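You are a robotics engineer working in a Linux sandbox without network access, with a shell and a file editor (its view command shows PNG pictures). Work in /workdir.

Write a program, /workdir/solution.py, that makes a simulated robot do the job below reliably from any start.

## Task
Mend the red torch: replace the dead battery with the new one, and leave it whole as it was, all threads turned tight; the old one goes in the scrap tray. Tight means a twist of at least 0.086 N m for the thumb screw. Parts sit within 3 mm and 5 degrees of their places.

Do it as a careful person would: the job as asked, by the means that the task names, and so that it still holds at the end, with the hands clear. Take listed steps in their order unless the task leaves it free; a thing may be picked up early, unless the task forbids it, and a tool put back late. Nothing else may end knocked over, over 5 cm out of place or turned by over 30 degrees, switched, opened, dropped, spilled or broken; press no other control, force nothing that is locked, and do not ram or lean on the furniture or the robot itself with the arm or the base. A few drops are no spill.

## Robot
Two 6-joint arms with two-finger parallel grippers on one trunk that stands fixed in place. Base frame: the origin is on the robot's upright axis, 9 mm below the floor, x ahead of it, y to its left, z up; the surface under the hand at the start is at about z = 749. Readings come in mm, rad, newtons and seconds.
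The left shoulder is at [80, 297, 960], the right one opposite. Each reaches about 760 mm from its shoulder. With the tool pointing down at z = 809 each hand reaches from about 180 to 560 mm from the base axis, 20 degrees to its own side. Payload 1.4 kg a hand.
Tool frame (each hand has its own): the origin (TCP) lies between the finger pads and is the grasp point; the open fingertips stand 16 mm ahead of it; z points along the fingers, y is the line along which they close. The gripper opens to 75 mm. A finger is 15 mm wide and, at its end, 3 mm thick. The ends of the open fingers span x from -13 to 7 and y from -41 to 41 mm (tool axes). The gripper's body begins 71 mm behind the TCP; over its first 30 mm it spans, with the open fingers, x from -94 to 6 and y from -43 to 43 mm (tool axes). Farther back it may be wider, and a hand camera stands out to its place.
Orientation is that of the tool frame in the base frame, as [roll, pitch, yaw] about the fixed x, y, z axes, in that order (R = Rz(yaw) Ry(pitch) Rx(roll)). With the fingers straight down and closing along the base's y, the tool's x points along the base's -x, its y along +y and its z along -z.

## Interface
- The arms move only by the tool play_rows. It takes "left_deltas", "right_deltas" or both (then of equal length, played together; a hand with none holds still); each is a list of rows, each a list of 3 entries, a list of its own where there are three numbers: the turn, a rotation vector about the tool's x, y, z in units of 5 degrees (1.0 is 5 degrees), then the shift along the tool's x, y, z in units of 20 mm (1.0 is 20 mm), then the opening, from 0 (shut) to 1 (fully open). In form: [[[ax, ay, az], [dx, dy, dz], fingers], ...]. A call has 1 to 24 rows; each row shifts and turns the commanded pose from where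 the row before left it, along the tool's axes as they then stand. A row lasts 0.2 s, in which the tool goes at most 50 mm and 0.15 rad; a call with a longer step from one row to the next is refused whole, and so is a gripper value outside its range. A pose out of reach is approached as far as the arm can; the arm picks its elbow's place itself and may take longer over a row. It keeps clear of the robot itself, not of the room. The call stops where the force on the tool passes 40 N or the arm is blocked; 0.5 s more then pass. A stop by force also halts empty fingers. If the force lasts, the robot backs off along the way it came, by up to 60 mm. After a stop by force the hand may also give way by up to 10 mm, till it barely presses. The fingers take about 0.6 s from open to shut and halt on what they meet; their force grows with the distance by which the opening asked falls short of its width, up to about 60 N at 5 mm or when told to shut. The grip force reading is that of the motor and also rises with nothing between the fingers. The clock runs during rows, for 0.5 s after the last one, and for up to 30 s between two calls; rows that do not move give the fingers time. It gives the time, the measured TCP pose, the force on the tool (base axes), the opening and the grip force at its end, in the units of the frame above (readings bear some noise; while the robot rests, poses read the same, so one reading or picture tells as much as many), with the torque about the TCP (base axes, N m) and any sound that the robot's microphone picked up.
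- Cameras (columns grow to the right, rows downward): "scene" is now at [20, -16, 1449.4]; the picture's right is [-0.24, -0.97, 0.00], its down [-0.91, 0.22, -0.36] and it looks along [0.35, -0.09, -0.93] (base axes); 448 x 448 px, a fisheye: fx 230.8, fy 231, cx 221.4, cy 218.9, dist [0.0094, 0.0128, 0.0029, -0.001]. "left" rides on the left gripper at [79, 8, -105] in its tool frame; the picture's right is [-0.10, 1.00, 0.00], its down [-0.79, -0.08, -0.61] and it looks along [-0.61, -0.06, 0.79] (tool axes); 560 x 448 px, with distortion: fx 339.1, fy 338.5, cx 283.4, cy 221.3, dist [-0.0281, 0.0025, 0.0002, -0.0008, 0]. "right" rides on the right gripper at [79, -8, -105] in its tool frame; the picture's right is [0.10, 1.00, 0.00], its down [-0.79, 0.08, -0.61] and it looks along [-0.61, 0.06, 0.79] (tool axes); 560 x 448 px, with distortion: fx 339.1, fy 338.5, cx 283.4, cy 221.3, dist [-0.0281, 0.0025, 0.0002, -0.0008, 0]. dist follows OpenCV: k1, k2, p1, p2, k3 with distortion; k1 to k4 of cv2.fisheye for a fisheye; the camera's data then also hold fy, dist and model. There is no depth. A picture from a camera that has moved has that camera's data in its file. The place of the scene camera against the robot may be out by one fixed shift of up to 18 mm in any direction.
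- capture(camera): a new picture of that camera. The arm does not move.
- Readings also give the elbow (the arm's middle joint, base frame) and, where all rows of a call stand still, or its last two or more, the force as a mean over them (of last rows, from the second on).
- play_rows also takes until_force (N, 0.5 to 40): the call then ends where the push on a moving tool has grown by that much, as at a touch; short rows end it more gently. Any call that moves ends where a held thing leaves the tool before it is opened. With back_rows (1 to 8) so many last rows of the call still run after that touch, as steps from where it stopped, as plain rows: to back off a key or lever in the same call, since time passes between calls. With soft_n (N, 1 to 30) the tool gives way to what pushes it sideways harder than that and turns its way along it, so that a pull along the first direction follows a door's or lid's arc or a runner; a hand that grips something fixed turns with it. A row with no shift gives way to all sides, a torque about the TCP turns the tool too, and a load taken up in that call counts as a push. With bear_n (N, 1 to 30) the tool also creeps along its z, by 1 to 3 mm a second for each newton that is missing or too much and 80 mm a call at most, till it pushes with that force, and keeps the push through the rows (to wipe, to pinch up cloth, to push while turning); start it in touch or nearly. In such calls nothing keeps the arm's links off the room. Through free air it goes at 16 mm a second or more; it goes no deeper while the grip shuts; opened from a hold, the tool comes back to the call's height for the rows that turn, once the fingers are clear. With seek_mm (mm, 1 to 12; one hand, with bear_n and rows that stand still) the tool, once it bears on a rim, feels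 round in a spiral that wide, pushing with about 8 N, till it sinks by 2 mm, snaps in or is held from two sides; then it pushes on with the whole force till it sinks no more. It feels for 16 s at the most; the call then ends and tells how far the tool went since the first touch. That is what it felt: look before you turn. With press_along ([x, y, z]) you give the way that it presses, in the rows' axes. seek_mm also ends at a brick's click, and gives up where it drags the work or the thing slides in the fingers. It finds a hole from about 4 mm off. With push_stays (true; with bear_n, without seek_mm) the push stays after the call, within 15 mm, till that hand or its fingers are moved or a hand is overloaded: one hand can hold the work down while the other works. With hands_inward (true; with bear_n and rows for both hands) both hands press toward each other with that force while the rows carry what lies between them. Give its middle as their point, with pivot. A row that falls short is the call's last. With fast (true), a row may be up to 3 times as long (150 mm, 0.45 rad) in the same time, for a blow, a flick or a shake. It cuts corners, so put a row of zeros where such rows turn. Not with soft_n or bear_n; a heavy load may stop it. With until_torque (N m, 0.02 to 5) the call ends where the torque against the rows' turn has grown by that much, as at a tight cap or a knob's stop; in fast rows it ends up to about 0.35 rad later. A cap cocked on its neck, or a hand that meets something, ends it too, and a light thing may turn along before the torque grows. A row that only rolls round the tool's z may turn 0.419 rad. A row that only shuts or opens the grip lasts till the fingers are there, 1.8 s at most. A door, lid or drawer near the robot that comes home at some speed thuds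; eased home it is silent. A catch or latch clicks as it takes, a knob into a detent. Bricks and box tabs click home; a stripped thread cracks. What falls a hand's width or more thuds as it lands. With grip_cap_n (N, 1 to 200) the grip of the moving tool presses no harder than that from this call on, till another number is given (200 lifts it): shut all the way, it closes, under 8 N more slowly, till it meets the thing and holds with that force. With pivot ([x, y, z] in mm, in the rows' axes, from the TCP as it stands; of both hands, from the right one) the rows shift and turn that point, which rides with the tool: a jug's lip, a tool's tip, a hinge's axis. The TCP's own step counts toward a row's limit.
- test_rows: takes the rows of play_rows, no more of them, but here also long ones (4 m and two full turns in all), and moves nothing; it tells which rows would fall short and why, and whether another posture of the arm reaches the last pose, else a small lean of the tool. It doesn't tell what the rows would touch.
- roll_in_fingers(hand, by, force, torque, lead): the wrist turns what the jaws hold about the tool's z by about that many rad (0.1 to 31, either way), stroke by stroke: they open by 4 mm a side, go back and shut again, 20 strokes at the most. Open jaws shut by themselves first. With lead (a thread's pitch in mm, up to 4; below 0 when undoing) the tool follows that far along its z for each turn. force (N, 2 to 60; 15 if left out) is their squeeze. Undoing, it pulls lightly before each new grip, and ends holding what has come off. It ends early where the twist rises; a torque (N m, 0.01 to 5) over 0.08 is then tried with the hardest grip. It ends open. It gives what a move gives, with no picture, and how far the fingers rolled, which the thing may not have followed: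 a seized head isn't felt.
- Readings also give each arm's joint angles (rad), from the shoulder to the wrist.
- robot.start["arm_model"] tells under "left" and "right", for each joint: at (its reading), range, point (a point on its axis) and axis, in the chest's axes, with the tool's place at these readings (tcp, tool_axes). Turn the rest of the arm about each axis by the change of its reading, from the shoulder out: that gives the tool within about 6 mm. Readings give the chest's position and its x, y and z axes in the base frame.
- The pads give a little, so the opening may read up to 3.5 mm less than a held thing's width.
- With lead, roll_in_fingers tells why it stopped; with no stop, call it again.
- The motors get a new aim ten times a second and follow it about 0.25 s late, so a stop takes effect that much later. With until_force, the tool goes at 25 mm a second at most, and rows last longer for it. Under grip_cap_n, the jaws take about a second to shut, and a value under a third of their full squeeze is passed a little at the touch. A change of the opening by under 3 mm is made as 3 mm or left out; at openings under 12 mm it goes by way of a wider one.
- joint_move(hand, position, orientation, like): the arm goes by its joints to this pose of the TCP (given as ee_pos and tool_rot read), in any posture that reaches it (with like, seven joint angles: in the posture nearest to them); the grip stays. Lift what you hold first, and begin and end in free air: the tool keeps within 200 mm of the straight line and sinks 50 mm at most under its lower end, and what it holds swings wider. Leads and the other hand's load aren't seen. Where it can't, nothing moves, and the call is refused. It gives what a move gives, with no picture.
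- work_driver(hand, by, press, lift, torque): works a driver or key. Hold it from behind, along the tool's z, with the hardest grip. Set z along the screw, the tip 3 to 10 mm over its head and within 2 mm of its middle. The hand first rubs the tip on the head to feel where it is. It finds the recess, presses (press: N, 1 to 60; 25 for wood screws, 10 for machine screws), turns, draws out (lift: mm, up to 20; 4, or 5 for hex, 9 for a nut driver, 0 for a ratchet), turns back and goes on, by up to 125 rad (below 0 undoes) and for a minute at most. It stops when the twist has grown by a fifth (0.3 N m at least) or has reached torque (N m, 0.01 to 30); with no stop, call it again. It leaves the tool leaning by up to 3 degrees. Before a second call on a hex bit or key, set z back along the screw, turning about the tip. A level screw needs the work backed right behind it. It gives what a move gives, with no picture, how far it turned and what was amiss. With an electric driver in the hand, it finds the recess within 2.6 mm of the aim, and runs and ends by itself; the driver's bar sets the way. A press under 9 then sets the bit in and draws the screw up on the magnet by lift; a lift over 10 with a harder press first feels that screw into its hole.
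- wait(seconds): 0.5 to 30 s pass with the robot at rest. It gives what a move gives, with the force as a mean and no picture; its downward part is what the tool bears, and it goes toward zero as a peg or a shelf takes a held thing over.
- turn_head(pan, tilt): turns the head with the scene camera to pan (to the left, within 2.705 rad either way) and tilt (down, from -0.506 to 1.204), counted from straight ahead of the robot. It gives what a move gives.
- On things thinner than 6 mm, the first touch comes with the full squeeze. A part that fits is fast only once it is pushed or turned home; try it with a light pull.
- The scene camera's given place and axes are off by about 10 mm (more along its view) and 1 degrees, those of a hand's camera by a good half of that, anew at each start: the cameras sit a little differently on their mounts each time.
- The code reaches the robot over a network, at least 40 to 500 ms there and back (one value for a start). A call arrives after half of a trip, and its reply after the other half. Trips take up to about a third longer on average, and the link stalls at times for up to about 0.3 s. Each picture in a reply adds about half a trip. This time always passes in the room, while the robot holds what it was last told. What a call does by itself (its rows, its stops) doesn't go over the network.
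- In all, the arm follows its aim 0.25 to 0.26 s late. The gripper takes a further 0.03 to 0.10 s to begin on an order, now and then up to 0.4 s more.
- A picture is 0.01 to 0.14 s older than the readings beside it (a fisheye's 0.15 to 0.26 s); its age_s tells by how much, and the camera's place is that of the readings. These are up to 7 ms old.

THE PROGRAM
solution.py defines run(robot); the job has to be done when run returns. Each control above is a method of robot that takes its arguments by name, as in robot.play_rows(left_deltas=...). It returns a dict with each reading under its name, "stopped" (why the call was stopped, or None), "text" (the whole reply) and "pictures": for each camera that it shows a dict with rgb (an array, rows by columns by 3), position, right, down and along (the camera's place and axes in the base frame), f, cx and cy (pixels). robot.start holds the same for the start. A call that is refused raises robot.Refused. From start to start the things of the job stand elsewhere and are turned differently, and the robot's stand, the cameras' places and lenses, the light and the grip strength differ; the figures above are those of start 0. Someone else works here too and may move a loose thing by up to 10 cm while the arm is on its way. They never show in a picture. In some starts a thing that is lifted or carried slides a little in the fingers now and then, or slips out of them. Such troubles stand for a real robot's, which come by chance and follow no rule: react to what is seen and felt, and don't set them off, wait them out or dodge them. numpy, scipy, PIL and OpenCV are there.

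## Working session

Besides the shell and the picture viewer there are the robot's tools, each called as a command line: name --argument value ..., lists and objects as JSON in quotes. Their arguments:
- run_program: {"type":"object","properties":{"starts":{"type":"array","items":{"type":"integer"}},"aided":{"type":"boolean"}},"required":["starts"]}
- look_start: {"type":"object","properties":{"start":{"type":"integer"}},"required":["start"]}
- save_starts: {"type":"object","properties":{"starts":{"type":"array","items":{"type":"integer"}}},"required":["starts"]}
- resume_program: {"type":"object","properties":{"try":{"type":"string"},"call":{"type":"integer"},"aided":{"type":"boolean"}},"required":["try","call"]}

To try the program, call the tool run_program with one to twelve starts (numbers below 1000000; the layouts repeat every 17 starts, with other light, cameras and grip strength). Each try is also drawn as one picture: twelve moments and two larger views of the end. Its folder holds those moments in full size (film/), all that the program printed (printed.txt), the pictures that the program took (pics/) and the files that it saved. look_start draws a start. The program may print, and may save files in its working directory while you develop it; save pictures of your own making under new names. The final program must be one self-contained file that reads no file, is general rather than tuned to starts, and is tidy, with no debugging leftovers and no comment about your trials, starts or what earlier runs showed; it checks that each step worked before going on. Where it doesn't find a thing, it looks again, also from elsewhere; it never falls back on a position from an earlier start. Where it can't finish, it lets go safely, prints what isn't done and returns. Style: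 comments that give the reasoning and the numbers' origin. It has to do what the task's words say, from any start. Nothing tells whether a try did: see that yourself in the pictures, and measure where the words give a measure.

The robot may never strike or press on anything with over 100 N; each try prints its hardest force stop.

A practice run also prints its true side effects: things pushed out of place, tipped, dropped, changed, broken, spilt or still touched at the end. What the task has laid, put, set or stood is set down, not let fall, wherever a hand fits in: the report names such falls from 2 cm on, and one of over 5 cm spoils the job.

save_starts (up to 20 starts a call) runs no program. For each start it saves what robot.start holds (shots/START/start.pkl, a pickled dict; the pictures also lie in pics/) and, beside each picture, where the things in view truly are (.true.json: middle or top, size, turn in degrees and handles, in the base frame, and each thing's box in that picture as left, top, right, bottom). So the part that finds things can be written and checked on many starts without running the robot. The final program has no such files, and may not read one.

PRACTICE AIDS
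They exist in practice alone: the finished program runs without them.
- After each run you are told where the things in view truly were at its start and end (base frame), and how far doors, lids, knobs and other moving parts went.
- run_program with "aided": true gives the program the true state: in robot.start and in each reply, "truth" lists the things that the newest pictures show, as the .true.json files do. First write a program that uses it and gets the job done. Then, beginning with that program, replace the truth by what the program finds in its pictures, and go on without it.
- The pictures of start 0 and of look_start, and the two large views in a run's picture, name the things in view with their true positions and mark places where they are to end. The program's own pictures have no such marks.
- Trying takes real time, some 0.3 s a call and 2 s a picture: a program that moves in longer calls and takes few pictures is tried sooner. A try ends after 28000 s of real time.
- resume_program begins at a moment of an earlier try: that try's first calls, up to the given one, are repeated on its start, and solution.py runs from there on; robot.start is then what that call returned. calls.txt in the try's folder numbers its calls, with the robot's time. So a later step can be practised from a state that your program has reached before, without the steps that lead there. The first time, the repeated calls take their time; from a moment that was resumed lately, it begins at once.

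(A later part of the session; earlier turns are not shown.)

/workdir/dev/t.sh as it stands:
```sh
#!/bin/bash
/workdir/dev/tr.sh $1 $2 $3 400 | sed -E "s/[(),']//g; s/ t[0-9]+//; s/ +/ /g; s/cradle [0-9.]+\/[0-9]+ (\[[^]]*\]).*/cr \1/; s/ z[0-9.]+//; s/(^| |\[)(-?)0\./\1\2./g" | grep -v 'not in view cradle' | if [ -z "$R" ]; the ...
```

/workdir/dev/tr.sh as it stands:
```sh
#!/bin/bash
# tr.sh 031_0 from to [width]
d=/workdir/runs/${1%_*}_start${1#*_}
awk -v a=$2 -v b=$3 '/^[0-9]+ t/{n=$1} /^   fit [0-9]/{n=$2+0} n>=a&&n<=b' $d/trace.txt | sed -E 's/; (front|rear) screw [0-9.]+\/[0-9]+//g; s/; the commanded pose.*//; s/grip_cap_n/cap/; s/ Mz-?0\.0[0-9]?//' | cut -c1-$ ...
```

run_program --starts '[902,1100,1101,1102,1103,1104,1105,1106,1107,1108,1109,1110]' --aided true

```text
start 902: the program ran to its end; ended at 975 s after 675 calls; force stops 0; side effects: none; picture: runs/110_start902/film.png
truly, at the start (base frame, mm): new battery middle [636.0, 26.0, 757.0], turned -160.0 degrees; case cover middle [467.0, 171.0, 801.0], turned -47.0 degrees; grip clip middle [477.0, 230.0, 785.0], turned -47.0 degrees; thumb screw middle [387.0, 235.0, 800.0], turned -47.0 degrees; scrap tray top [500.0, -67.0, 746.0], turned -47.0 degrees; torch body middle [467.0, 171.0, 779.0], turned -47.0 degrees; scrap tray middle [500.0, -67.0, 754.0], turned -47.0 degrees; leaflet middle [627.0, 430.0, 874.0], turned -44.0 degrees
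truly, at the end (base frame, mm): case cover middle [466.0, 171.0, 801.0], turned -47.0 degrees; grip clip middle [476.0, 230.0, 785.0], turned -47.0 degrees; thumb screw middle [483.0, 132.0, 800.0], turned -43.0 degrees; dead battery middle [500.0, -66.0, 761.0], turned -47.0 degrees; scrap tray top [500.0, -67.0, 746.0], turned -47.0 degrees; brown mailer right lid wing middle [194.0, 565.0, 743.0], turned to 0.0 degrees (shut 90.0, open 0.0); leaflet middle [627.0, 430.0, 874.0], turned -44.0 degrees; scrap tray middle [500.0, -67.0, 754.0], turned -47.0 degrees; brown mailer lid middle [130.0, 635.0, 743.0], turned to -0.0 degrees (shut 90.0, open 0.0); brown mailer back wall middle [70.0, 579.0, 743.0], turned to -0.0 degrees (shut 90.0, open 0.0); brown mailer tuck flap middle [186.0, 688.0, 743.0], turned to -0.0 degrees (shut 90.0, open 0.0); torch body middle [466.0, 171.0, 779.0], turned -47.0 degrees; brown mailer middle [10.0, 522.0, 743.0], turned -47.0 degrees; leaflet middle [315.0, 829.0, 874.0], turned -47.0 degrees; brown mailer front wall middle [-51.0, 465.0, 743.0], turned to 0.0 degrees (shut 90.0, open 0.0); brown mailer left lid wing middle [64.0, 704.0, 743.0], turned to 0.0 degrees (shut 90.0, open 0.0)
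truly, parts that move: brown mailer lid turns from 90 (shut) to 0 (open) degrees: -0 at the start, -0 to -0 on the way, -0 at the end; brown mailer back wall turns from 90 (shut) to 0 (open) degrees: -0 at the start, -0 to -0 on the way, -0 at the end; brown mailer front wall turns from 90 (shut) to 0 (open) degrees: 0 at the start, 0 to 0 on the way, 0 at the end; brown mailer left lid wing turns from 90 (shut) to 0 (open) degrees: 0 at the start, 0 to 0 on the way, 0 at the end; brown mailer right lid wing turns from 90 (shut) to 0 (open) degrees: 0 at the start, 0 to 0 on the way, 0 at the end; brown mailer right back ear turns from 90 (shut) to 0 (open) degrees: 0 at the start, 0 to 0 on the way, 0 at the end; brown mailer tuck flap turns from 90 (shut) to 0 (open) degrees: -0 at the start, -0 to -0 on the way, -0 at the end; brown mailer right inner wall turns from 90 (shut) to 0 (open) degrees: -0 at the start, -0 to -0 on the way, -0 at the end

start 1100: the program ran to its end; ended at 1170 s after 672 calls; force stops 0; side effects: none; picture: runs/110_start1100/film.png
truly, at the start (base frame, mm): new battery middle [619.0, 25.0, 747.0], turned 102.0 degrees; case cover middle [422.0, 137.0, 791.0], turned -46.0 degrees; grip clip middle [431.0, 196.0, 775.0], turned -46.0 degrees; thumb screw middle [340.0, 200.0, 790.0], turned -46.0 degrees; thumb screw middle [439.0, 98.0, 790.0], turned -46.0 degrees; scrap tray top [458.0, -101.0, 736.0], turned -46.0 degrees; torch body middle [422.0, 137.0, 769.0], turned -46.0 degrees; scrap tray middle [458.0, -101.0, 744.0], turned -46.0 degrees; leaflet middle [728.0, 277.0, 864.0], turned -45.0 degrees
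truly, at the end (base frame, mm): case cover middle [421.0, 137.0, 791.0], turned -46.0 degrees; grip clip middle [430.0, 196.0, 775.0], turned -46.0 degrees; thumb screw middle [438.0, 98.0, 790.0], turned -177.0 degrees; dead battery middle [456.0, -100.0, 751.0], turned -46.0 degrees; scrap tray top [458.0, -101.0, 736.0], turned -46.0 degrees; brown mailer right lid wing middle [142.0, 526.0, 733.0], turned to 0.0 degrees (shut 90.0, open 0.0); scrap tray middle [458.0, -101.0, 744.0], turned -46.0 degrees; brown mailer tuck flap middle [132.0, 649.0, 733.0], turned to -0.0 degrees (shut 90.0, open 0.0); brown mailer lid middle [76.0, 595.0, 733.0], turned to -0.0 degrees (shut 90.0, open 0.0); torch body middle [421.0, 137.0, 769.0], turned -46.0 degrees; brown mailer back wall middle [18.0, 538.0, 733.0], turned to -0.0 degrees (shut 90.0, open 0.0); leaflet middle [258.0, 792.0, 864.0], turned -46.0 degrees; brown mailer middle [-42.0, 480.0, 733.0], turned -46.0 degrees
truly, parts that move: brown mailer tuck flap turns from 90 (shut) to 0 (open) degrees: -0 at the start, -0 to -0 on the way, -0 at the end; brown mailer lid turns from 90 (shut) to 0 (open) degrees: -0 at the start, -0 to -0 on the way, -0 at the end; brown mailer back wall turns from 90 (shut) to 0 (open) degrees: -0 at the start, -0 to -0 on the way, -0 at the end; brown mailer right lid wing turns from 90 (shut) to 0 (open) degrees: 0 at the start, 0 to 0 on the way, 0 at the end; brown mailer right inner wall turns from 90 (shut) to 0 (open) degrees: -0 at the start, -0 to -0 on the way, -0 at the end; brown mailer right wall top turns from 90 (shut) to 0 (open) degrees: -0 at the start, -0 to -0 on the way, -0 at the end; brown mailer right outer wall turns from 90 (shut) to 0 (open) degrees: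 -0 at the start, -0 to -0 on the way, -0 at the end; brown mailer right back ear turns from 90 (shut) to 0 (open) degrees: 0 at the start, 0 to 0 on the way, 0 at the end

start 1101: the program ran to its end; ended at 1200 s after 810 calls; force stops 0; side effects: none; picture: runs/110_start1101/film.png
truly, at the start (base frame, mm): new battery middle [717.0, 6.0, 746.0], turned 4.0 degrees; case cover middle [478.0, 69.0, 790.0], turned -42.0 degrees; grip clip middle [483.0, 128.0, 774.0], turned -42.0 degrees; thumb screw middle [392.0, 126.0, 789.0], turned -42.0 degrees; thumb screw middle [498.0, 31.0, 789.0], turned -42.0 degrees; scrap tray top [532.0, -166.0, 735.0], turned -42.0 degrees; torch body middle [478.0, 69.0, 768.0], turned -42.0 degrees; brown mailer right lid wing middle [171.0, 437.0, 732.0], turned to 0.0 degrees (shut 90.0, open 0.0); scrap tray middle [532.0, -166.0, 743.0], turned -42.0 degrees; leaflet middle [730.0, 265.0, 864.0], turned -38.0 degrees
truly, at the end (base frame, mm): case cover middle [478.0, 69.0, 790.0], turned -41.0 degrees; grip clip middle [483.0, 128.0, 774.0], turned -42.0 degrees; thumb screw middle [392.0, 125.0, 789.0], turned -175.0 degrees; thumb screw middle [498.0, 31.0, 789.0], turned -72.0 degrees; dead battery middle [534.0, -170.0, 750.0], turned -42.0 degrees; scrap tray top [532.0, -166.0, 735.0], turned -42.0 degrees; brown mailer right lid wing middle [171.0, 437.0, 732.0], turned to 0.0 degrees (shut 90.0, open 0.0); brown mailer tuck flap middle [152.0, 558.0, 732.0], turned to -0.0 degrees (shut 90.0, open 0.0); brown mailer lid middle [100.0, 500.0, 732.0], turned to -0.0 degrees (shut 90.0, open 0.0); leaflet middle [267.0, 710.0, 864.0], turned -42.0 degrees; brown mailer left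 lid wing middle [29.0, 563.0, 732.0], turned to 0.0 degrees (shut 90.0, open 0.0); scrap tray middle [532.0, -166.0, 743.0], turned -42.0 degrees
truly, parts that move: brown mailer right lid wing turns from 90 (shut) to 0 (open) degrees: 0 at the start, 0 to 0 on the way, 0 at the end; brown mailer tuck flap turns from 90 (shut) to 0 (open) degrees: -0 at the start, -0 to -0 on the way, -0 at the end; brown mailer lid turns from 90 (shut) to 0 (open) degrees: -0 at the start, -0 to -0 on the way, -0 at the end; brown mailer left lid wing turns from 90 (shut) to 0 (open) degrees: 0 at the start, 0 to 0 on the way, 0 at the end; brown mailer right inner wall turns from 90 (shut) to 0 (open) degrees: -0 at the start, -0 to -0 on the way, -0 at the end; brown mailer right wall top turns from 90 (shut) to 0 (open) degrees: -0 at the start, -0 to -0 on the way, -0 at the end; brown mailer right outer wall turns from 90 (shut) to 0 (open) degrees: -0 at the start, -0 to -0 on the way, -0 at the end; brown mailer front wall turns from 90 (shut) to 0 (open) degrees: 0 at the start, 0 to 0 on the way, 0 at the end
445 m stopped in row 7 (left hand): the held thing left the tool
521 the clip doesn't snap on

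start 1102: the program ran to its end; ended at 1291 s after 865 calls; force stops 0; side effects: none; picture: runs/110_start1102/film.png
truly, at the start (base frame, mm): new battery middle [608.0, -30.0, 749.0], turned 146.0 degrees; case cover middle [401.0, 120.0, 793.0], turned -42.0 degrees; grip clip middle [407.0, 180.0, 777.0], turned -42.0 degrees; thumb screw middle [316.0, 178.0, 792.0], turned -42.0 degrees; thumb screw middle [421.0, 83.0, 792.0], turned -42.0 degrees; scrap tray top [453.0, -115.0, 738.0], turned -42.0 degrees; torch body middle [401.0, 120.0, 771.0], turned -42.0 degrees; scrap tray middle [453.0, -115.0, 746.0], turned -42.0 degrees; leaflet middle [631.0, 258.0, 866.0], turned -27.0 degrees
truly, at the end (base frame, mm): case cover middle [402.0, 119.0, 793.0], turned -43.0 degrees; grip clip middle [408.0, 178.0, 777.0], turned -42.0 degrees; thumb screw middle [318.0, 178.0, 792.0], turned -132.0 degrees; thumb screw middle [422.0, 81.0, 792.0], turned -162.0 degrees; dead battery middle [454.0, -116.0, 753.0], turned -43.0 degrees; scrap tray top [453.0, -115.0, 738.0], turned -42.0 degrees; scrap tray middle [453.0, -115.0, 746.0], turned -42.0 degrees; leaflet middle [632.0, 262.0, 866.0], turned -28.0 degrees; brown mailer tuck flap middle [80.0, 613.0, 735.0], turned to -0.0 degrees (shut 90.0, open 0.0); torch body middle [402.0, 119.0, 771.0], turned -43.0 degrees; brown mailer lid middle [28.0, 555.0, 735.0], turned to -0.0 degrees (shut 90.0, open 0.0); leaflet middle [197.0, 764.0, 866.0], turned -42.0 degrees; brown mailer back wall middle [-27.0, 495.0, 735.0], turned to -0.0 degrees (shut 90.0, open 0.0)
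truly, parts that move: brown mailer tuck flap turns from 90 (shut) to 0 (open) degrees: -0 at the start, -0 to -0 on the way, -0 at the end; brown mailer lid turns from 90 (shut) to 0 (open) degrees: -0 at the start, -0 to -0 on the way, -0 at the end; brown mailer back wall turns from 90 (shut) to 0 (open) degrees: -0 at the start, -0 to -0 on the way, -0 at the end; brown mailer right inner wall turns from 90 (shut) to 0 (open) degrees: -0 at the start, -0 to -0 on the way, -0 at the end; brown mailer right lid wing turns from 90 (shut) to 0 (open) degrees: 0 at the start, 0 to 0 on the way, 0 at the end; brown mailer front wall turns from 90 (shut) to 0 (open) degrees: 0 at the start, 0 to 0 on the way, 0 at the end; brown mailer left lid wing turns from 90 (shut) to 0 (open) degrees: 0 at the start, 0 to 0 on the way, 0 at the end; brown mailer left back ear turns from 90 (shut) to 0 (open) degrees: 0 at the start, 0 to 0 on the way, 0 at the end
350 the jaws didn't get hold of the lamp
367 ft hand): the arm was blocked (forearm on something outside)
373  left arm stopped in row 19 (left hand): the arm was blocked
479 the cover doesn't go in
672 the rear screw doesn't go in

start 1103: the program ran to its end; ended at 1124 s after 791 calls; force stops 0; side effects: none; picture: runs/110_start1103/film.png
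truly, at the start (base frame, mm): new battery middle [661.0, -97.0, 747.0], turned -56.0 degrees; case cover middle [505.0, 65.0, 792.0], turned -39.0 degrees; grip clip middle [507.0, 125.0, 776.0], turned -39.0 degrees; thumb screw middle [417.0, 118.0, 791.0], turned -39.0 degrees; scrap tray top [570.0, -167.0, 736.0], turned -39.0 degrees; brown mailer right lid wing middle [182.0, 418.0, 734.0], turned to 0.0 degrees (shut 90.0, open 0.0); brown mailer tuck flap middle [156.0, 538.0, 734.0], turned to -0.0 degrees (shut 90.0, open 0.0); leaflet middle [265.0, 696.0, 865.0], turned -39.0 degrees; brown mailer lid middle [108.0, 478.0, 734.0], turned to -0.0 degrees (shut 90.0, open 0.0); torch body middle [505.0, 65.0, 769.0], turned -39.0 degrees; brown mailer left lid wing middle [34.0, 538.0, 734.0], turned to 0.0 degrees (shut 90.0, open 0.0); brown mailer right inner wall middle [147.0, 235.0, 734.0], turned to -0.0 degrees (shut 90.0, open 0.0); scrap tray middle [570.0, -167.0, 745.0], turned -39.0 degrees
truly, at the end (base frame, mm): case cover middle [505.0, 65.0, 792.0], turned -39.0 degrees; grip clip middle [507.0, 125.0, 776.0], turned -39.0 degrees; thumb screw middle [527.0, 29.0, 791.0], turned -17.0 degrees; dead battery middle [567.0, -167.0, 751.0], turned -39.0 degrees; scrap tray top [570.0, -167.0, 736.0], turned -39.0 degrees; brown mailer right lid wing middle [182.0, 418.0, 734.0], turned to 0.0 degrees (shut 90.0, open 0.0); brown mailer tuck flap middle [156.0, 538.0, 734.0], turned to -0.0 degrees (shut 90.0, open 0.0); brown mailer lid middle [108.0, 478.0, 734.0], turned to -0.0 degrees (shut 90.0, open 0.0); leaflet middle [265.0, 696.0, 865.0], turned -39.0 degrees; brown mailer right inner wall middle [147.0, 235.0, 734.0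], turned to -0.0 degrees (shut 90.0, open 0.0); brown mailer left lid wing middle [34.0, 538.0, 734.0], turned to 0.0 degrees (shut 90.0, open 0.0); scrap tray middle [570.0, -167.0, 745.0], turned -39.0 degrees
truly, parts that move: brown mailer right lid wing turns from 90 (shut) to 0 (open) degrees: 0 at the start, 0 to 0 on the way, 0 at the end; brown mailer tuck flap turns from 90 (shut) to 0 (open) degrees: -0 at the start, -0 to -0 on the way, -0 at the end; brown mailer lid turns from 90 (shut) to 0 (open) degrees: -0 at the start, -0 to -0 on the way, -0 at the end; brown mailer left lid wing turns from 90 (shut) to 0 (open) degrees: 0 at the start, 0 to 0 on the way, 0 at the end; brown mailer right inner wall turns from 90 (shut) to 0 (open) degrees: -0 at the start, -0 to -0 on the way, -0 at the end; brown mailer right wall top turns from 90 (shut) to 0 (open) degrees: -0 at the start, -0 to -0 on the way, -0 at the end; brown mailer right outer wall turns from 90 (shut) to 0 (open) degrees: -0 at the start, -0 to -0 on the way, -0 at the end; brown mailer right front ear turns from 90 (shut) to 0 (open) degrees: -0 at the start, -0 to -0 on the way, -0 at the end

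start 1104: the program ran to its end; ended at 974 s after 622 calls; force stops 0; side effects: none; picture: runs/110_start1104/film.png
truly, at the start (base frame, mm): new battery middle [642.0, 160.0, 762.0], turned 121.0 degrees; case cover middle [450.0, 148.0, 806.0], turned -38.0 degrees; grip clip middle [452.0, 208.0, 790.0], turned -38.0 degrees; thumb screw middle [361.0, 200.0, 805.0], turned -38.0 degrees; scrap tray top [518.0, -83.0, 751.0], turned -38.0 degrees; torch body middle [450.0, 148.0, 784.0], turned -38.0 degrees; scrap tray middle [518.0, -83.0, 759.0], turned -38.0 degrees; leaflet middle [612.0, 400.0, 879.0], turned -42.0 degrees; brown mailer back wall middle [-3.0, 492.0, 748.0], turned to -0.0 degrees (shut 90.0, open 0.0)
truly, at the end (base frame, mm): case cover middle [450.0, 148.0, 806.0], turned -38.0 degrees; grip clip middle [451.0, 208.0, 790.0], turned -39.0 degrees; thumb screw middle [472.0, 112.0, 805.0], turned -110.0 degrees; dead battery middle [519.0, -83.0, 766.0], turned -39.0 degrees; scrap tray top [518.0, -83.0, 751.0], turned -38.0 degrees; leaflet middle [612.0, 400.0, 879.0], turned -42.0 degrees; brown mailer lid middle [47.0, 556.0, 748.0], turned to -0.0 degrees (shut 90.0, open 0.0); torch body middle [450.0, 148.0, 784.0], turned -38.0 degrees; brown mailer back wall middle [-3.0, 492.0, 748.0], turned to -0.0 degrees (shut 90.0, open 0.0); leaflet middle [201.0, 776.0, 879.0], turned -38.0 degrees; brown mailer middle [-54.0, 427.0, 748.0], turned -38.0 degrees
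truly, parts that move: brown mailer back wall turns from 90 (shut) to 0 (open) degrees: -0 at the start, -0 to -0 on the way, -0 at the end; brown mailer lid turns from 90 (shut) to 0 (open) degrees: -0 at the start, -0 to -0 on the way, -0 at the end; brown mailer right lid wing turns from 90 (shut) to 0 (open) degrees: 0 at the start, 0 to 0 on the way, 0 at the end; brown mailer tuck flap turns from 90 (shut) to 0 (open) degrees: -0 at the start, -0 to -0 on the way, -0 at the end; brown mailer right inner wall turns from 90 (shut) to 0 (open) degrees: -0 at the start, -0 to -0 on the way, -0 at the end; brown mailer front wall turns from 90 (shut) to 0 (open) degrees: 0 at the start, 0 to 0 on the way, 0 at the end; brown mailer left lid wing turns from 90 (shut) to 0 (open) degrees: 0 at the start, 0 to 0 on the way, 0 at the end; brown mailer left back ear turns from 90 (shut) to 0 (open) degrees: 0 at the start, 0 to 0 on the way, 0 at the end

start 1105: the program ran to its end; ended at 982 s after 657 calls; force stops 0; side effects: none; picture: runs/110_start1105/film.png
truly, at the start (base frame, mm): new battery middle [593.0, -122.0, 750.0], turned -117.0 degrees; case cover middle [435.0, 94.0, 794.0], turned -51.0 degrees; grip clip middle [449.0, 152.0, 778.0], turned -51.0 degrees; thumb screw middle [360.0, 163.0, 793.0], turned -51.0 degrees; thumb screw middle [450.0, 54.0, 793.0], turned -51.0 degrees; scrap tray top [452.0, -146.0, 739.0], turned -51.0 degrees; torch body middle [435.0, 94.0, 772.0], turned -51.0 degrees; scrap tray middle [452.0, -146.0, 747.0], turned -51.0 degrees; leaflet middle [687.0, 265.0, 867.0], turned -57.0 degrees
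truly, at the end (base frame, mm): case cover middle [435.0, 94.0, 794.0], turned -50.0 degrees; grip clip middle [449.0, 152.0, 778.0], turned -51.0 degrees; thumb screw middle [359.0, 163.0, 793.0], turned -134.0 degrees; thumb screw middle [449.0, 54.0, 793.0], turned -52.0 degrees; dead battery middle [452.0, -149.0, 754.0], turned -51.0 degrees; scrap tray top [452.0, -146.0, 739.0], turned -51.0 degrees; brown mailer right lid wing middle [189.0, 505.0, 736.0], turned to 0.0 degrees (shut 90.0, open 0.0); scrap tray middle [452.0, -146.0, 747.0], turned -51.0 degrees; brown mailer lid middle [129.0, 578.0, 736.0], turned to -0.0 degrees (shut 90.0, open 0.0); brown mailer tuck flap middle [189.0, 628.0, 736.0], turned to -0.0 degrees (shut 90.0, open 0.0); brown mailer back wall middle [66.0, 527.0, 736.0], turned to -0.0 degrees (shut 90.0, open 0.0); leaflet middle [327.0, 760.0, 867.0], turned -51.0 degrees; brown mailer middle [2.0, 474.0, 736.0], turned -51.0 degrees; brown mailer left back ear middle [0.0, 605.0, 736.0], turned to 0.0 degrees (shut 90.0, open 0.0); torch body middle [435.0, 94.0, 772.0], turned -51.0 degrees; leaflet middle [687.0, 265.0, 867.0], turned -57.0 degrees
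truly, parts that move: brown mailer lid turns from 90 (shut) to 0 (open) degrees: -0 at the start, -0 to -0 on the way, -0 at the end; brown mailer tuck flap turns from 90 (shut) to 0 (open) degrees: -0 at the start, -0 to -0 on the way, -0 at the end; brown mailer back wall turns from 90 (shut) to 0 (open) degrees: -0 at the start, -0 to -0 on the way, -0 at the end; brown mailer left lid wing turns from 90 (shut) to 0 (open) degrees: 0 at the start, 0 to 0 on the way, 0 at the end; brown mailer left back ear turns from 90 (shut) to 0 (open) degrees: 0 at the start, 0 to 0 on the way, 0 at the end; brown mailer right lid wing turns from 90 (shut) to 0 (open) degrees: 0 at the start, 0 to 0 on the way, 0 at the end; brown mailer right back ear turns from 90 (shut) to 0 (open) degrees: 0 at the start, 0 to 0 on the way, 0 at the end; brown mailer right inner wall turns from 90 (shut) to 0 (open) degrees: -0 at the start, -0 to -0 on the way, -0 at the end
384 the left arm is out of reach

start 1106: the program ran to its end; ended at 1005 s after 679 calls; force stops 0; side effects: none; picture: runs/110_start1106/film.png
truly, at the start (base frame, mm): new battery middle [636.0, 26.0, 757.0], turned -160.0 degrees; case cover middle [467.0, 171.0, 801.0], turned -47.0 degrees; grip clip middle [477.0, 230.0, 785.0], turned -47.0 degrees; thumb screw middle [387.0, 235.0, 800.0], turned -47.0 degrees; scrap tray top [500.0, -67.0, 746.0], turned -47.0 degrees; torch body middle [467.0, 171.0, 779.0], turned -47.0 degrees; scrap tray middle [500.0, -67.0, 754.0], turned -47.0 degrees; leaflet middle [627.0, 430.0, 874.0], turned -44.0 degrees; brown mailer right lid wing middle [195.0, 565.0, 743.0], turned to 0.0 degrees (shut 90.0, open 0.0)
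truly, at the end (base frame, mm): case cover middle [466.0, 171.0, 801.0], turned -47.0 degrees; grip clip middle [476.0, 230.0, 785.0], turned -47.0 degrees; thumb screw middle [483.0, 132.0, 800.0], turned -41.0 degrees; dead battery middle [498.0, -65.0, 761.0], turned -47.0 degrees; scrap tray top [500.0, -67.0, 746.0], turned -47.0 degrees; brown mailer right lid wing middle [195.0, 565.0, 743.0], turned to 0.0 degrees (shut 90.0, open 0.0); leaflet middle [627.0, 430.0, 874.0], turned -44.0 degrees; scrap tray middle [500.0, -67.0, 754.0], turned -47.0 degrees; brown mailer lid middle [130.0, 635.0, 743.0], turned to -0.0 degrees (shut 90.0, open 0.0); brown mailer back wall middle [70.0, 579.0, 743.0], turned to -0.0 degrees (shut 90.0, open 0.0); brown mailer tuck flap middle [186.0, 688.0, 743.0], turned to -0.0 degrees (shut 90.0, open 0.0); torch body middle [466.0, 171.0, 779.0], turned -47.0 degrees; brown mailer middle [10.0, 522.0, 743.0], turned -47.0 degrees; leaflet middle [315.0, 829.0, 874.0], turned -47.0 degrees; brown mailer front wall middle [-51.0, 465.0, 743.0], turned to 0.0 degrees (shut 90.0, open 0.0)
truly, parts that move: brown mailer right lid wing turns from 90 (shut) to 0 (open) degrees: 0 at the start, 0 to 0 on the way, 0 at the end; brown mailer lid turns from 90 (shut) to 0 (open) degrees: -0 at the start, -0 to -0 on the way, -0 at the end; brown mailer back wall turns from 90 (shut) to 0 (open) degrees: -0 at the start, -0 to -0 on the way, -0 at the end; brown mailer tuck flap turns from 90 (shut) to 0 (open) degrees: -0 at the start, -0 to -0 on the way, -0 at the end; brown mailer front wall turns from 90 (shut) to 0 (open) degrees: 0 at the start, 0 to 0 on the way, 0 at the end; brown mailer left lid wing turns from 90 (shut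) to 0 (open) degrees: 0 at the start, 0 to 0 on the way, 0 at the end; brown mailer right inner wall turns from 90 (shut) to 0 (open) degrees: -0 at the start, -0 to -0 on the way, -0 at the end; brown mailer right back ear turns from 90 (shut) to 0 (open) degrees: 0 at the start, 0 to 0 on the way, 0 at the end

start 1107: the program ran to its end; ended at 1301 s after 763 calls; force stops 0; side effects: none; picture: runs/110_start1107/film.png
truly, at the start (base frame, mm): new battery middle [685.0, -13.0, 749.0], turned -2.0 degrees; case cover middle [500.0, 73.0, 793.0], turned -41.0 degrees; grip clip middle [504.0, 133.0, 777.0], turned -41.0 degrees; thumb screw middle [414.0, 130.0, 792.0], turned -41.0 degrees; thumb screw middle [520.0, 36.0, 792.0], turned -41.0 degrees; scrap tray top [555.0, -161.0, 738.0], turned -41.0 degrees; brown mailer right lid wing middle [191.0, 439.0, 735.0], turned to 0.0 degrees (shut 90.0, open 0.0); brown mailer tuck flap middle [171.0, 561.0, 735.0], turned to -0.0 degrees (shut 90.0, open 0.0); brown mailer lid middle [119.0, 502.0, 735.0], turned to -0.0 degrees (shut 90.0, open 0.0); leaflet middle [285.0, 714.0, 866.0], turned -41.0 degrees; brown mailer right inner wall middle [149.0, 257.0, 735.0], turned to -0.0 degrees (shut 90.0, open 0.0); brown mailer left lid wing middle [48.0, 565.0, 735.0], turned to 0.0 degrees (shut 90.0, open 0.0); scrap tray middle [555.0, -161.0, 746.0], turned -41.0 degrees; torch body middle [500.0, 73.0, 771.0], turned -41.0 degrees; brown mailer left back ear middle [-12.0, 508.0, 735.0], turned to 0.0 degrees (shut 90.0, open 0.0); brown mailer front wall middle [-44.0, 317.0, 735.0], turned to 0.0 degrees (shut 90.0, open 0.0)
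truly, at the end (base frame, mm): case cover middle [500.0, 74.0, 793.0], turned -41.0 degrees; grip clip middle [504.0, 133.0, 777.0], turned -41.0 degrees; thumb screw middle [521.0, 37.0, 792.0], turned 20.0 degrees; dead battery middle [554.0, -163.0, 753.0], turned -42.0 degrees; scrap tray top [555.0, -161.0, 738.0], turned -41.0 degrees; brown mailer right lid wing middle [191.0, 439.0, 735.0], turned to 0.0 degrees (shut 90.0, open 0.0); brown mailer tuck flap middle [171.0, 561.0, 735.0], turned to -0.0 degrees (shut 90.0, open 0.0); brown mailer lid middle [119.0, 502.0, 735.0], turned to -0.0 degrees (shut 90.0, open 0.0); leaflet middle [285.0, 714.0, 866.0], turned -41.0 degrees; brown mailer left back ear middle [-12.0, 508.0, 735.0], turned to 0.0 degrees (shut 90.0, open 0.0); scrap tray middle [555.0, -161.0, 746.0], turned -41.0 degrees; brown mailer front wall middle [-44.0, 317.0, 735.0], turned to 0.0 degrees (shut 90.0, open 0.0); brown mailer left outer wall middle [-75.0, 455.0, 735.0], turned to -0.0 degrees (shut 90.0, open 0.0)
truly, parts that move: brown mailer right lid wing turns from 90 (shut) to 0 (open) degrees: 0 at the start, 0 to 0 on the way, 0 at the end; brown mailer tuck flap turns from 90 (shut) to 0 (open) degrees: -0 at the start, -0 to -0 on the way, -0 at the end; brown mailer lid turns from 90 (shut) to 0 (open) degrees: -0 at the start, -0 to -0 on the way, -0 at the end; brown mailer right inner wall turns from 90 (shut) to 0 (open) degrees: -0 at the start, -0 to -0 on the way, -0 at the end; brown mailer left lid wing turns from 90 (shut) to 0 (open) degrees: 0 at the start, 0 to 0 on the way, 0 at the end; brown mailer left back ear turns from 90 (shut) to 0 (open) degrees: 0 at the start, 0 to 0 on the way, 0 at the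 end; brown mailer front wall turns from 90 (shut) to 0 (open) degrees: 0 at the start, 0 to 0 on the way, 0 at the end; brown mailer right wall top turns from 90 (shut) to 0 (open) degrees: -0 at the start, -0 to -0 on the way, -0 at the end

start 1108: the program ran to its end; ended at 851 s after 624 calls; force stops 0; side effects: none; picture: runs/110_start1108/film.png
truly, at the start (base frame, mm): new battery middle [609.0, 179.0, 747.0], turned -48.0 degrees; case cover middle [464.0, 163.0, 792.0], turned -42.0 degrees; grip clip middle [469.0, 223.0, 776.0], turned -42.0 degrees; thumb screw middle [378.0, 220.0, 791.0], turned -42.0 degrees; thumb screw middle [484.0, 126.0, 791.0], turned -42.0 degrees; scrap tray top [517.0, -71.0, 736.0], turned -42.0 degrees; torch body middle [464.0, 163.0, 769.0], turned -42.0 degrees; scrap tray middle [517.0, -71.0, 745.0], turned -42.0 degrees
truly, at the end (base frame, mm): case cover middle [463.0, 163.0, 792.0], turned -42.0 degrees; grip clip middle [468.0, 223.0, 776.0], turned -42.0 degrees; thumb screw middle [483.0, 126.0, 791.0], turned -35.0 degrees; dead battery middle [516.0, -72.0, 752.0], turned -42.0 degrees; scrap tray top [517.0, -71.0, 736.0], turned -42.0 degrees; brown mailer right lid wing middle [158.0, 532.0, 734.0], turned to 0.0 degrees (shut 90.0, open 0.0); brown mailer lid middle [87.0, 596.0, 734.0], turned to -0.0 degrees (shut 90.0, open 0.0); brown mailer tuck flap middle [139.0, 653.0, 734.0], turned to -0.0 degrees (shut 90.0, open 0.0); brown mailer back wall middle [33.0, 535.0, 734.0], turned to -0.0 degrees (shut 90.0, open 0.0); torch body middle [463.0, 163.0, 769.0], turned -42.0 degrees; brown mailer middle [-23.0, 473.0, 734.0], turned -42.0 degrees; leaflet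 middle [255.0, 805.0, 865.0], turned -42.0 degrees; scrap tray middle [517.0, -71.0, 745.0], turned -42.0 degrees; leaflet middle [713.0, 353.0, 865.0], turned -41.0 degrees; brown mailer left lid wing middle [16.0, 659.0, 734.0], turned to 0.0 degrees (shut 90.0, open 0.0); brown mailer front wall middle [-78.0, 411.0, 734.0], turned to 0.0 degrees (shut 90.0, open 0.0)
truly, parts that move: brown mailer lid turns from 90 (shut) to 0 (open) degrees: -0 at the start, -0 to -0 on the way, -0 at the end; brown mailer tuck flap turns from 90 (shut) to 0 (open) degrees: -0 at the start, -0 to -0 on the way, -0 at the end; brown mailer back wall turns from 90 (shut) to 0 (open) degrees: -0 at the start, -0 to -0 on the way, -0 at the end; brown mailer right lid wing turns from 90 (shut) to 0 (open) degrees: 0 at the start, 0 to 0 on the way, 0 at the end; brown mailer left lid wing turns from 90 (shut) to 0 (open) degrees: 0 at the start, 0 to 0 on the way, 0 at the end; brown mailer right inner wall turns from 90 (shut) to 0 (open) degrees: -0 at the start, -0 to -0 on the way, -0 at the end; brown mailer right wall top turns from 90 (shut) to 0 (open) degrees: -0 at the start, -0 to -0 on the way, -0 at the end; brown mailer right outer wall turns from 90 (shut) to 0 (open) degrees: -0 at the start, -0 to -0 on the way, -0 at the end

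start 1109: the program ran to its end; ended at 985 s after 691 calls; force stops 0; side effects: none; picture: runs/110_start1109/film.png
truly, at the start (base frame, mm): new battery middle [650.0, -77.0, 755.0], turned 52.0 degrees; case cover middle [490.0, 64.0, 799.0], turned -46.0 degrees; grip clip middle [500.0, 123.0, 783.0], turned -46.0 degrees; thumb screw middle [409.0, 127.0, 798.0], turned -46.0 degrees; thumb screw middle [507.0, 25.0, 798.0], turned -46.0 degrees; scrap tray top [525.0, -174.0, 744.0], turned -46.0 degrees; torch body middle [490.0, 64.0, 776.0], turned -46.0 degrees; brown mailer right inner wall middle [156.0, 277.0, 741.0], turned to -0.0 degrees (shut 90.0, open 0.0); scrap tray middle [525.0, -174.0, 752.0], turned -46.0 degrees; brown mailer right lid wing middle [213.0, 455.0, 741.0], turned to 0.0 degrees (shut 90.0, open 0.0)
truly, at the end (base frame, mm): case cover middle [491.0, 63.0, 799.0], turned -47.0 degrees; grip clip middle [501.0, 122.0, 783.0], turned -47.0 degrees; thumb screw middle [410.0, 127.0, 798.0], turned 179.0 degrees; thumb screw middle [508.0, 24.0, 798.0], turned -49.0 degrees; dead battery middle [526.0, -177.0, 759.0], turned -46.0 degrees; scrap tray top [525.0, -174.0, 744.0], turned -46.0 degrees; brown mailer right lid wing middle [213.0, 455.0, 741.0], turned to 0.0 degrees (shut 90.0, open 0.0); brown mailer tuck flap middle [204.0, 577.0, 741.0], turned to -0.0 degrees (shut 90.0, open 0.0); brown mailer lid middle [148.0, 524.0, 741.0], turned to -0.0 degrees (shut 90.0, open 0.0); brown mailer right inner wall middle [156.0, 277.0, 741.0], turned to -0.0 degrees (shut 90.0, open 0.0); leaflet middle [331.0, 720.0, 872.0], turned -46.0 degrees; brown mailer left back ear middle [17.0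, 540.0, 741.0], turned to 0.0 degrees (shut 90.0, open 0.0); scrap tray middle [525.0, -174.0, 752.0], turned -46.0 degrees; brown mailer left outer wall middle [-51.0, 493.0, 741.0], turned to -0.0 degrees (shut 90.0, open 0.0)
truly, parts that move: brown mailer right inner wall turns from 90 (shut) to 0 (open) degrees: -0 at the start, -0 to -0 on the way, -0 at the end; brown mailer right lid wing turns from 90 (shut) to 0 (open) degrees: 0 at the start, 0 to 0 on the way, 0 at the end; brown mailer tuck flap turns from 90 (shut) to 0 (open) degrees: -0 at the start, -0 to -0 on the way, -0 at the end; brown mailer lid turns from 90 (shut) to 0 (open) degrees: -0 at the start, -0 to -0 on the way, -0 at the end; brown mailer back wall turns from 90 (shut) to 0 (open) degrees: -0 at the start, -0 to -0 on the way, -0 at the end; brown mailer left lid wing turns from 90 (shut) to 0 (open) degrees: 0 at the start, 0 to 0 on the way, 0 at the end; brown mailer left back ear turns from 90 (shut) to 0 (open) degrees: 0 at the start, 0 to 0 on the way, 0 at the end; brown mailer left outer wall turns from 90 (shut) to 0 (open) degrees: -0 at the start, -0 to -0 on the way, -0 at the end

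start 1110: the program ran to its end; ended at 978 s after 663 calls; force stops 0; side effects: none; picture: runs/110_start1110/film.png
truly, at the start (base frame, mm): new battery middle [649.0, 103.0, 746.0], turned 139.0 degrees; case cover middle [395.0, 186.0, 791.0], turned -40.0 degrees; grip clip middle [398.0, 245.0, 774.0], turned -40.0 degrees; thumb screw middle [308.0, 239.0, 790.0], turned -40.0 degrees; scrap tray top [533.0, 21.0, 735.0], turned 24.0 degrees; torch body middle [395.0, 186.0, 768.0], turned -40.0 degrees; leaflet middle [510.0, 438.0, 864.0], turned -51.0 degrees; scrap tray middle [533.0, 21.0, 744.0], turned 24.0 degrees; brown mailer right lid wing middle [75.0, 542.0, 733.0], turned to 0.0 degrees (shut 90.0, open 0.0)
truly, at the end (base frame, mm): case cover middle [395.0, 186.0, 791.0], turned -40.0 degrees; grip clip middle [397.0, 245.0, 774.0], turned -40.0 degrees; thumb screw middle [416.0, 149.0, 790.0], turned -128.0 degrees; dead battery middle [533.0, 23.0, 750.0], turned 24.0 degrees; scrap tray top [533.0, 21.0, 735.0], turned 24.0 degrees; leaflet middle [510.0, 438.0, 864.0], turned -51.0 degrees; torch body middle [395.0, 186.0, 768.0], turned -40.0 degrees; brown mailer right lid wing middle [75.0, 542.0, 733.0], turned to 0.0 degrees (shut 90.0, open 0.0); brown mailer tuck flap middle [52.0, 663.0, 733.0], turned to -0.0 degrees (shut 90.0, open 0.0); scrap tray middle [533.0, 21.0, 744.0], turned 24.0 degrees; brown mailer lid middle [2.0, 603.0, 733.0], turned to -0.0 degrees (shut 90.0, open 0.0); brown mailer back wall middle [-50.0, 540.0, 733.0], turned to -0.0 degrees (shut 90.0, open 0.0)
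truly, parts that move: brown mailer right lid wing turns from 90 (shut) to 0 (open) degrees: 0 at the start, 0 to 0 on the way, 0 at the end; brown mailer tuck flap turns from 90 (shut) to 0 (open) degrees: -0 at the start, -0 to -0 on the way, -0 at the end; brown mailer lid turns from 90 (shut) to 0 (open) degrees: -0 at the start, -0 to -0 on the way, -0 at the end; brown mailer back wall turns from 90 (shut) to 0 (open) degrees: -0 at the start, -0 to -0 on the way, -0 at the end; brown mailer front wall turns from 90 (shut) to 0 (open) degrees: 0 at the start, 0 to 0 on the way, 0 at the end; brown mailer left lid wing turns from 90 (shut) to 0 (open) degrees: 0 at the start, 0 to 0 on the way, 0 at the end; brown mailer left back ear turns from 90 (shut) to 0 (open) degrees: 0 at the start, 0 to 0 on the way, 0 at the end; brown mailer right back ear turns from 90 (shut) to 0 (open) degrees: 0 at the start, 0 to 0 on the way, 0 at the end
217 the keeper sticks
```

```bash
cd /workdir; dev/t.sh 110_1102 338 378 150 | grep -v "^ *fit" | head -70
```

```text
338 L6 tip[-294.9 139.6 136.4] push[-.0 -.2 -.3] o75.0 g0 
 spot lamp .97 [-311 90 0 32 l0]
 > plan lamp left 0 -20 0 -30 -10 4 5 0 0
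340 L17 tip[-303.7 90.6 41.5] push[-.0 .4 .6] o63.0 g0 
342 L2 tip[-305.5 90.6 15.7] push[.2 .2 .5] o63.0 g0 
344 L1 tip[-304.9 93.4 15.7] push[.1 .0 .1] o63.0 g0 
345 L1 tip[-304.8 94.4 6.6] push[-.9 -.1 -2.5] o62.8 g0 
346 L1 tip[-304.8 94.3 6.4] push[-.8 -.0 -2.4] o62.8 g0 
347 L1 tip[-304.8 94.3 6.5] push[-.8 -.1 -2.4] o62.8 g0 
348 L1 tip[-304.9 94.3 6.4] push[-.7 -.1 -2.3] o62.8 g0 
349 L2 cap=30 tip[-311.6 88.7 9.5] push[.4 .3 -2.3] o10.4 g30 
350 L2 tip[-309.5 87.1 7.5] push[.1 .8 -.8] Mz-0.1 o62.8 g0 
Trying to put the side lamp back: the jaws didnt get hold of the lamp.
 > at take_hold < fetch < bring_in < lay_in
== SNAP 350 trouble 800 s
351 L2 tip[-310.3 84.5 9.1] push[-.3 1.1 -2.2] o70.8 g0 
352 L2 tip[-309.6 84.9 56.0] push[.6 .2 2.5] o70.8 g0 
353 Ljoint_move tip[-310.0 84.8 55.7] push[.6 .2 2.0] o70.8 g0 
354 Rjoint_move tip[259.0 -359.5 224.5] push[.3 .2 -.1] o74.8 g0 
355 L17 tip[-261.8 175.6 221.5] push[.0 -.8 2.2] o74.8 g0 
356 R20 tip[-183.5 21.9 116.2] push[-.3 .0 .0] o74.8 g0 
 spot lamp .87 [-320 58 1 7 l0]
 true side lamp -319.1 59.5 4.0 yaw 7 tilt 0 0 9
 true torch body 5.7 15.6 37.0 yaw 0 tilt 0 1 72
 > slid 5.01
 > plan lamp left 0 -10 0 -20 -10 -2 5 -3 -0
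 > drag left 60.6 -35.0 -292.5 55.3 17.4 -94.2 -94.2 49.0
358 R20 tip[262.1 -359.2 223.4] push[-.2 -.2 1.2] o74.8 g0 
359 L24 tip[-288.4 77.9 86.5] push[.3 -.3 .9] o0.0 g36 
360 L8 tip[-306.9 54.8 40.8] push[1.6 -.5 1.5] o0.0 g36 
362 L3 tip[-304.2 56.1 20.3] push[-3.1 1.2 -3.2] o0.0 g36 {the left forearm leant on something up to 12 N: }
363 L1 tip[-304.5 56.3 19.7] push[-2.7 1.1 -2.8] o0.0 g36 {the left forearm leant on something up to 15 N: }
364 L1 tip[-304.3 56.1 20.0] push[-3.0 1.2 -3.1] o0.0 g36 {the left forearm leant on something up to 14 N: }
365 L1 tip[-304.4 56.1 19.8] push[-2.9 1.2 -3.0] o0.0 g37 {the left forearm leant on something up to 18 N: }
366 L3 tip[-296.0 55.3 9.2] push[-5.7 2.5 -6.9] o0.0 g37 {the left forearm leant on something up to 29 N: }
367 L12 tip[-276.6 43.0 14.3] push[18.8 -8.4 11.8] o0.0 g36 {stopped: stopped in row 8 left hand: the arm was blocked forearm on something outside
Trying to put the side lamp back: the left arm stopped in row 8 left hand: the arm was blocked forearm on something outside
 > at play < drive < press < drag < plan_or_drag < reach_for < fetch < bring_in < lay_in
== SNAP 367 trouble 845 s
368 L2 tip[-278.1 42.0 14.1] push[5.3 -1.3 5.4] o8.0 g0 
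369 L3 tip[-276.9 41.9 47.2] push[6.0 -2.2 8.1] o8.0 g0 
370 Ljoint_move tip[-277.0 42.0 47.0] push[4.0 -1.5 5.4] o8.0 g0 
371 Rjoint_move tip[261.9 -358.9 223.3] push[-.2 -.2 .9] o74.8 g0 
 > slid 5.02
 > plan lamp left 0 -10 0 -20 -10 -2 5 -3 -0
 > drag left 60.6 -35.0 -300.2 64.0 20.6 136.0 -36.4 -13.3
372 L24 tip[-212.0 -25.7 89.7] push[1.7 1.0 1.9] o0.0 g0 
373 L24 tip[-222.9 .1 56.3] push[-4.4 20.9 7.8] o0.0 g0 {stopped: stopped in row 19 left hand: the arm was blocked
Trying to put the side lamp back: the left arm stopped in row 19 left hand: the arm was blocked
 > at play < drive < follow < travel < go < drag < plan_or_drag < reach_for < fetch < bring_in < lay_in
== SNAP 373 trouble 861 s
374 L2 tip[-222.9 .2 56.2] push[.5 1.3 2.1] o8.0 g0 
375 L2 tip[-223.3 1.9 100.7] push[.6 1.3 2.0] o8.0 g0 
376 Ljoint_move tip[-223.0 1.6 100.5] push[.4 1.1 1.5] o8.0 g0 
377 Rjoint_move tip[261.9 -358.9 223.3] push[.2 .2 -.4] o74.8 g0 
 > slid 5.02
 > plan lamp left 0 -10 0 -20 -10 -2 5 -3 -0
 > drag left 60.6 -35.0 -300.2 64.0 20.6 136.0 -36.4 -13.3
378 L8 tip[-306.5 53.7 40.9] push[.3 1.3 1.8] o0.0 g0 
```

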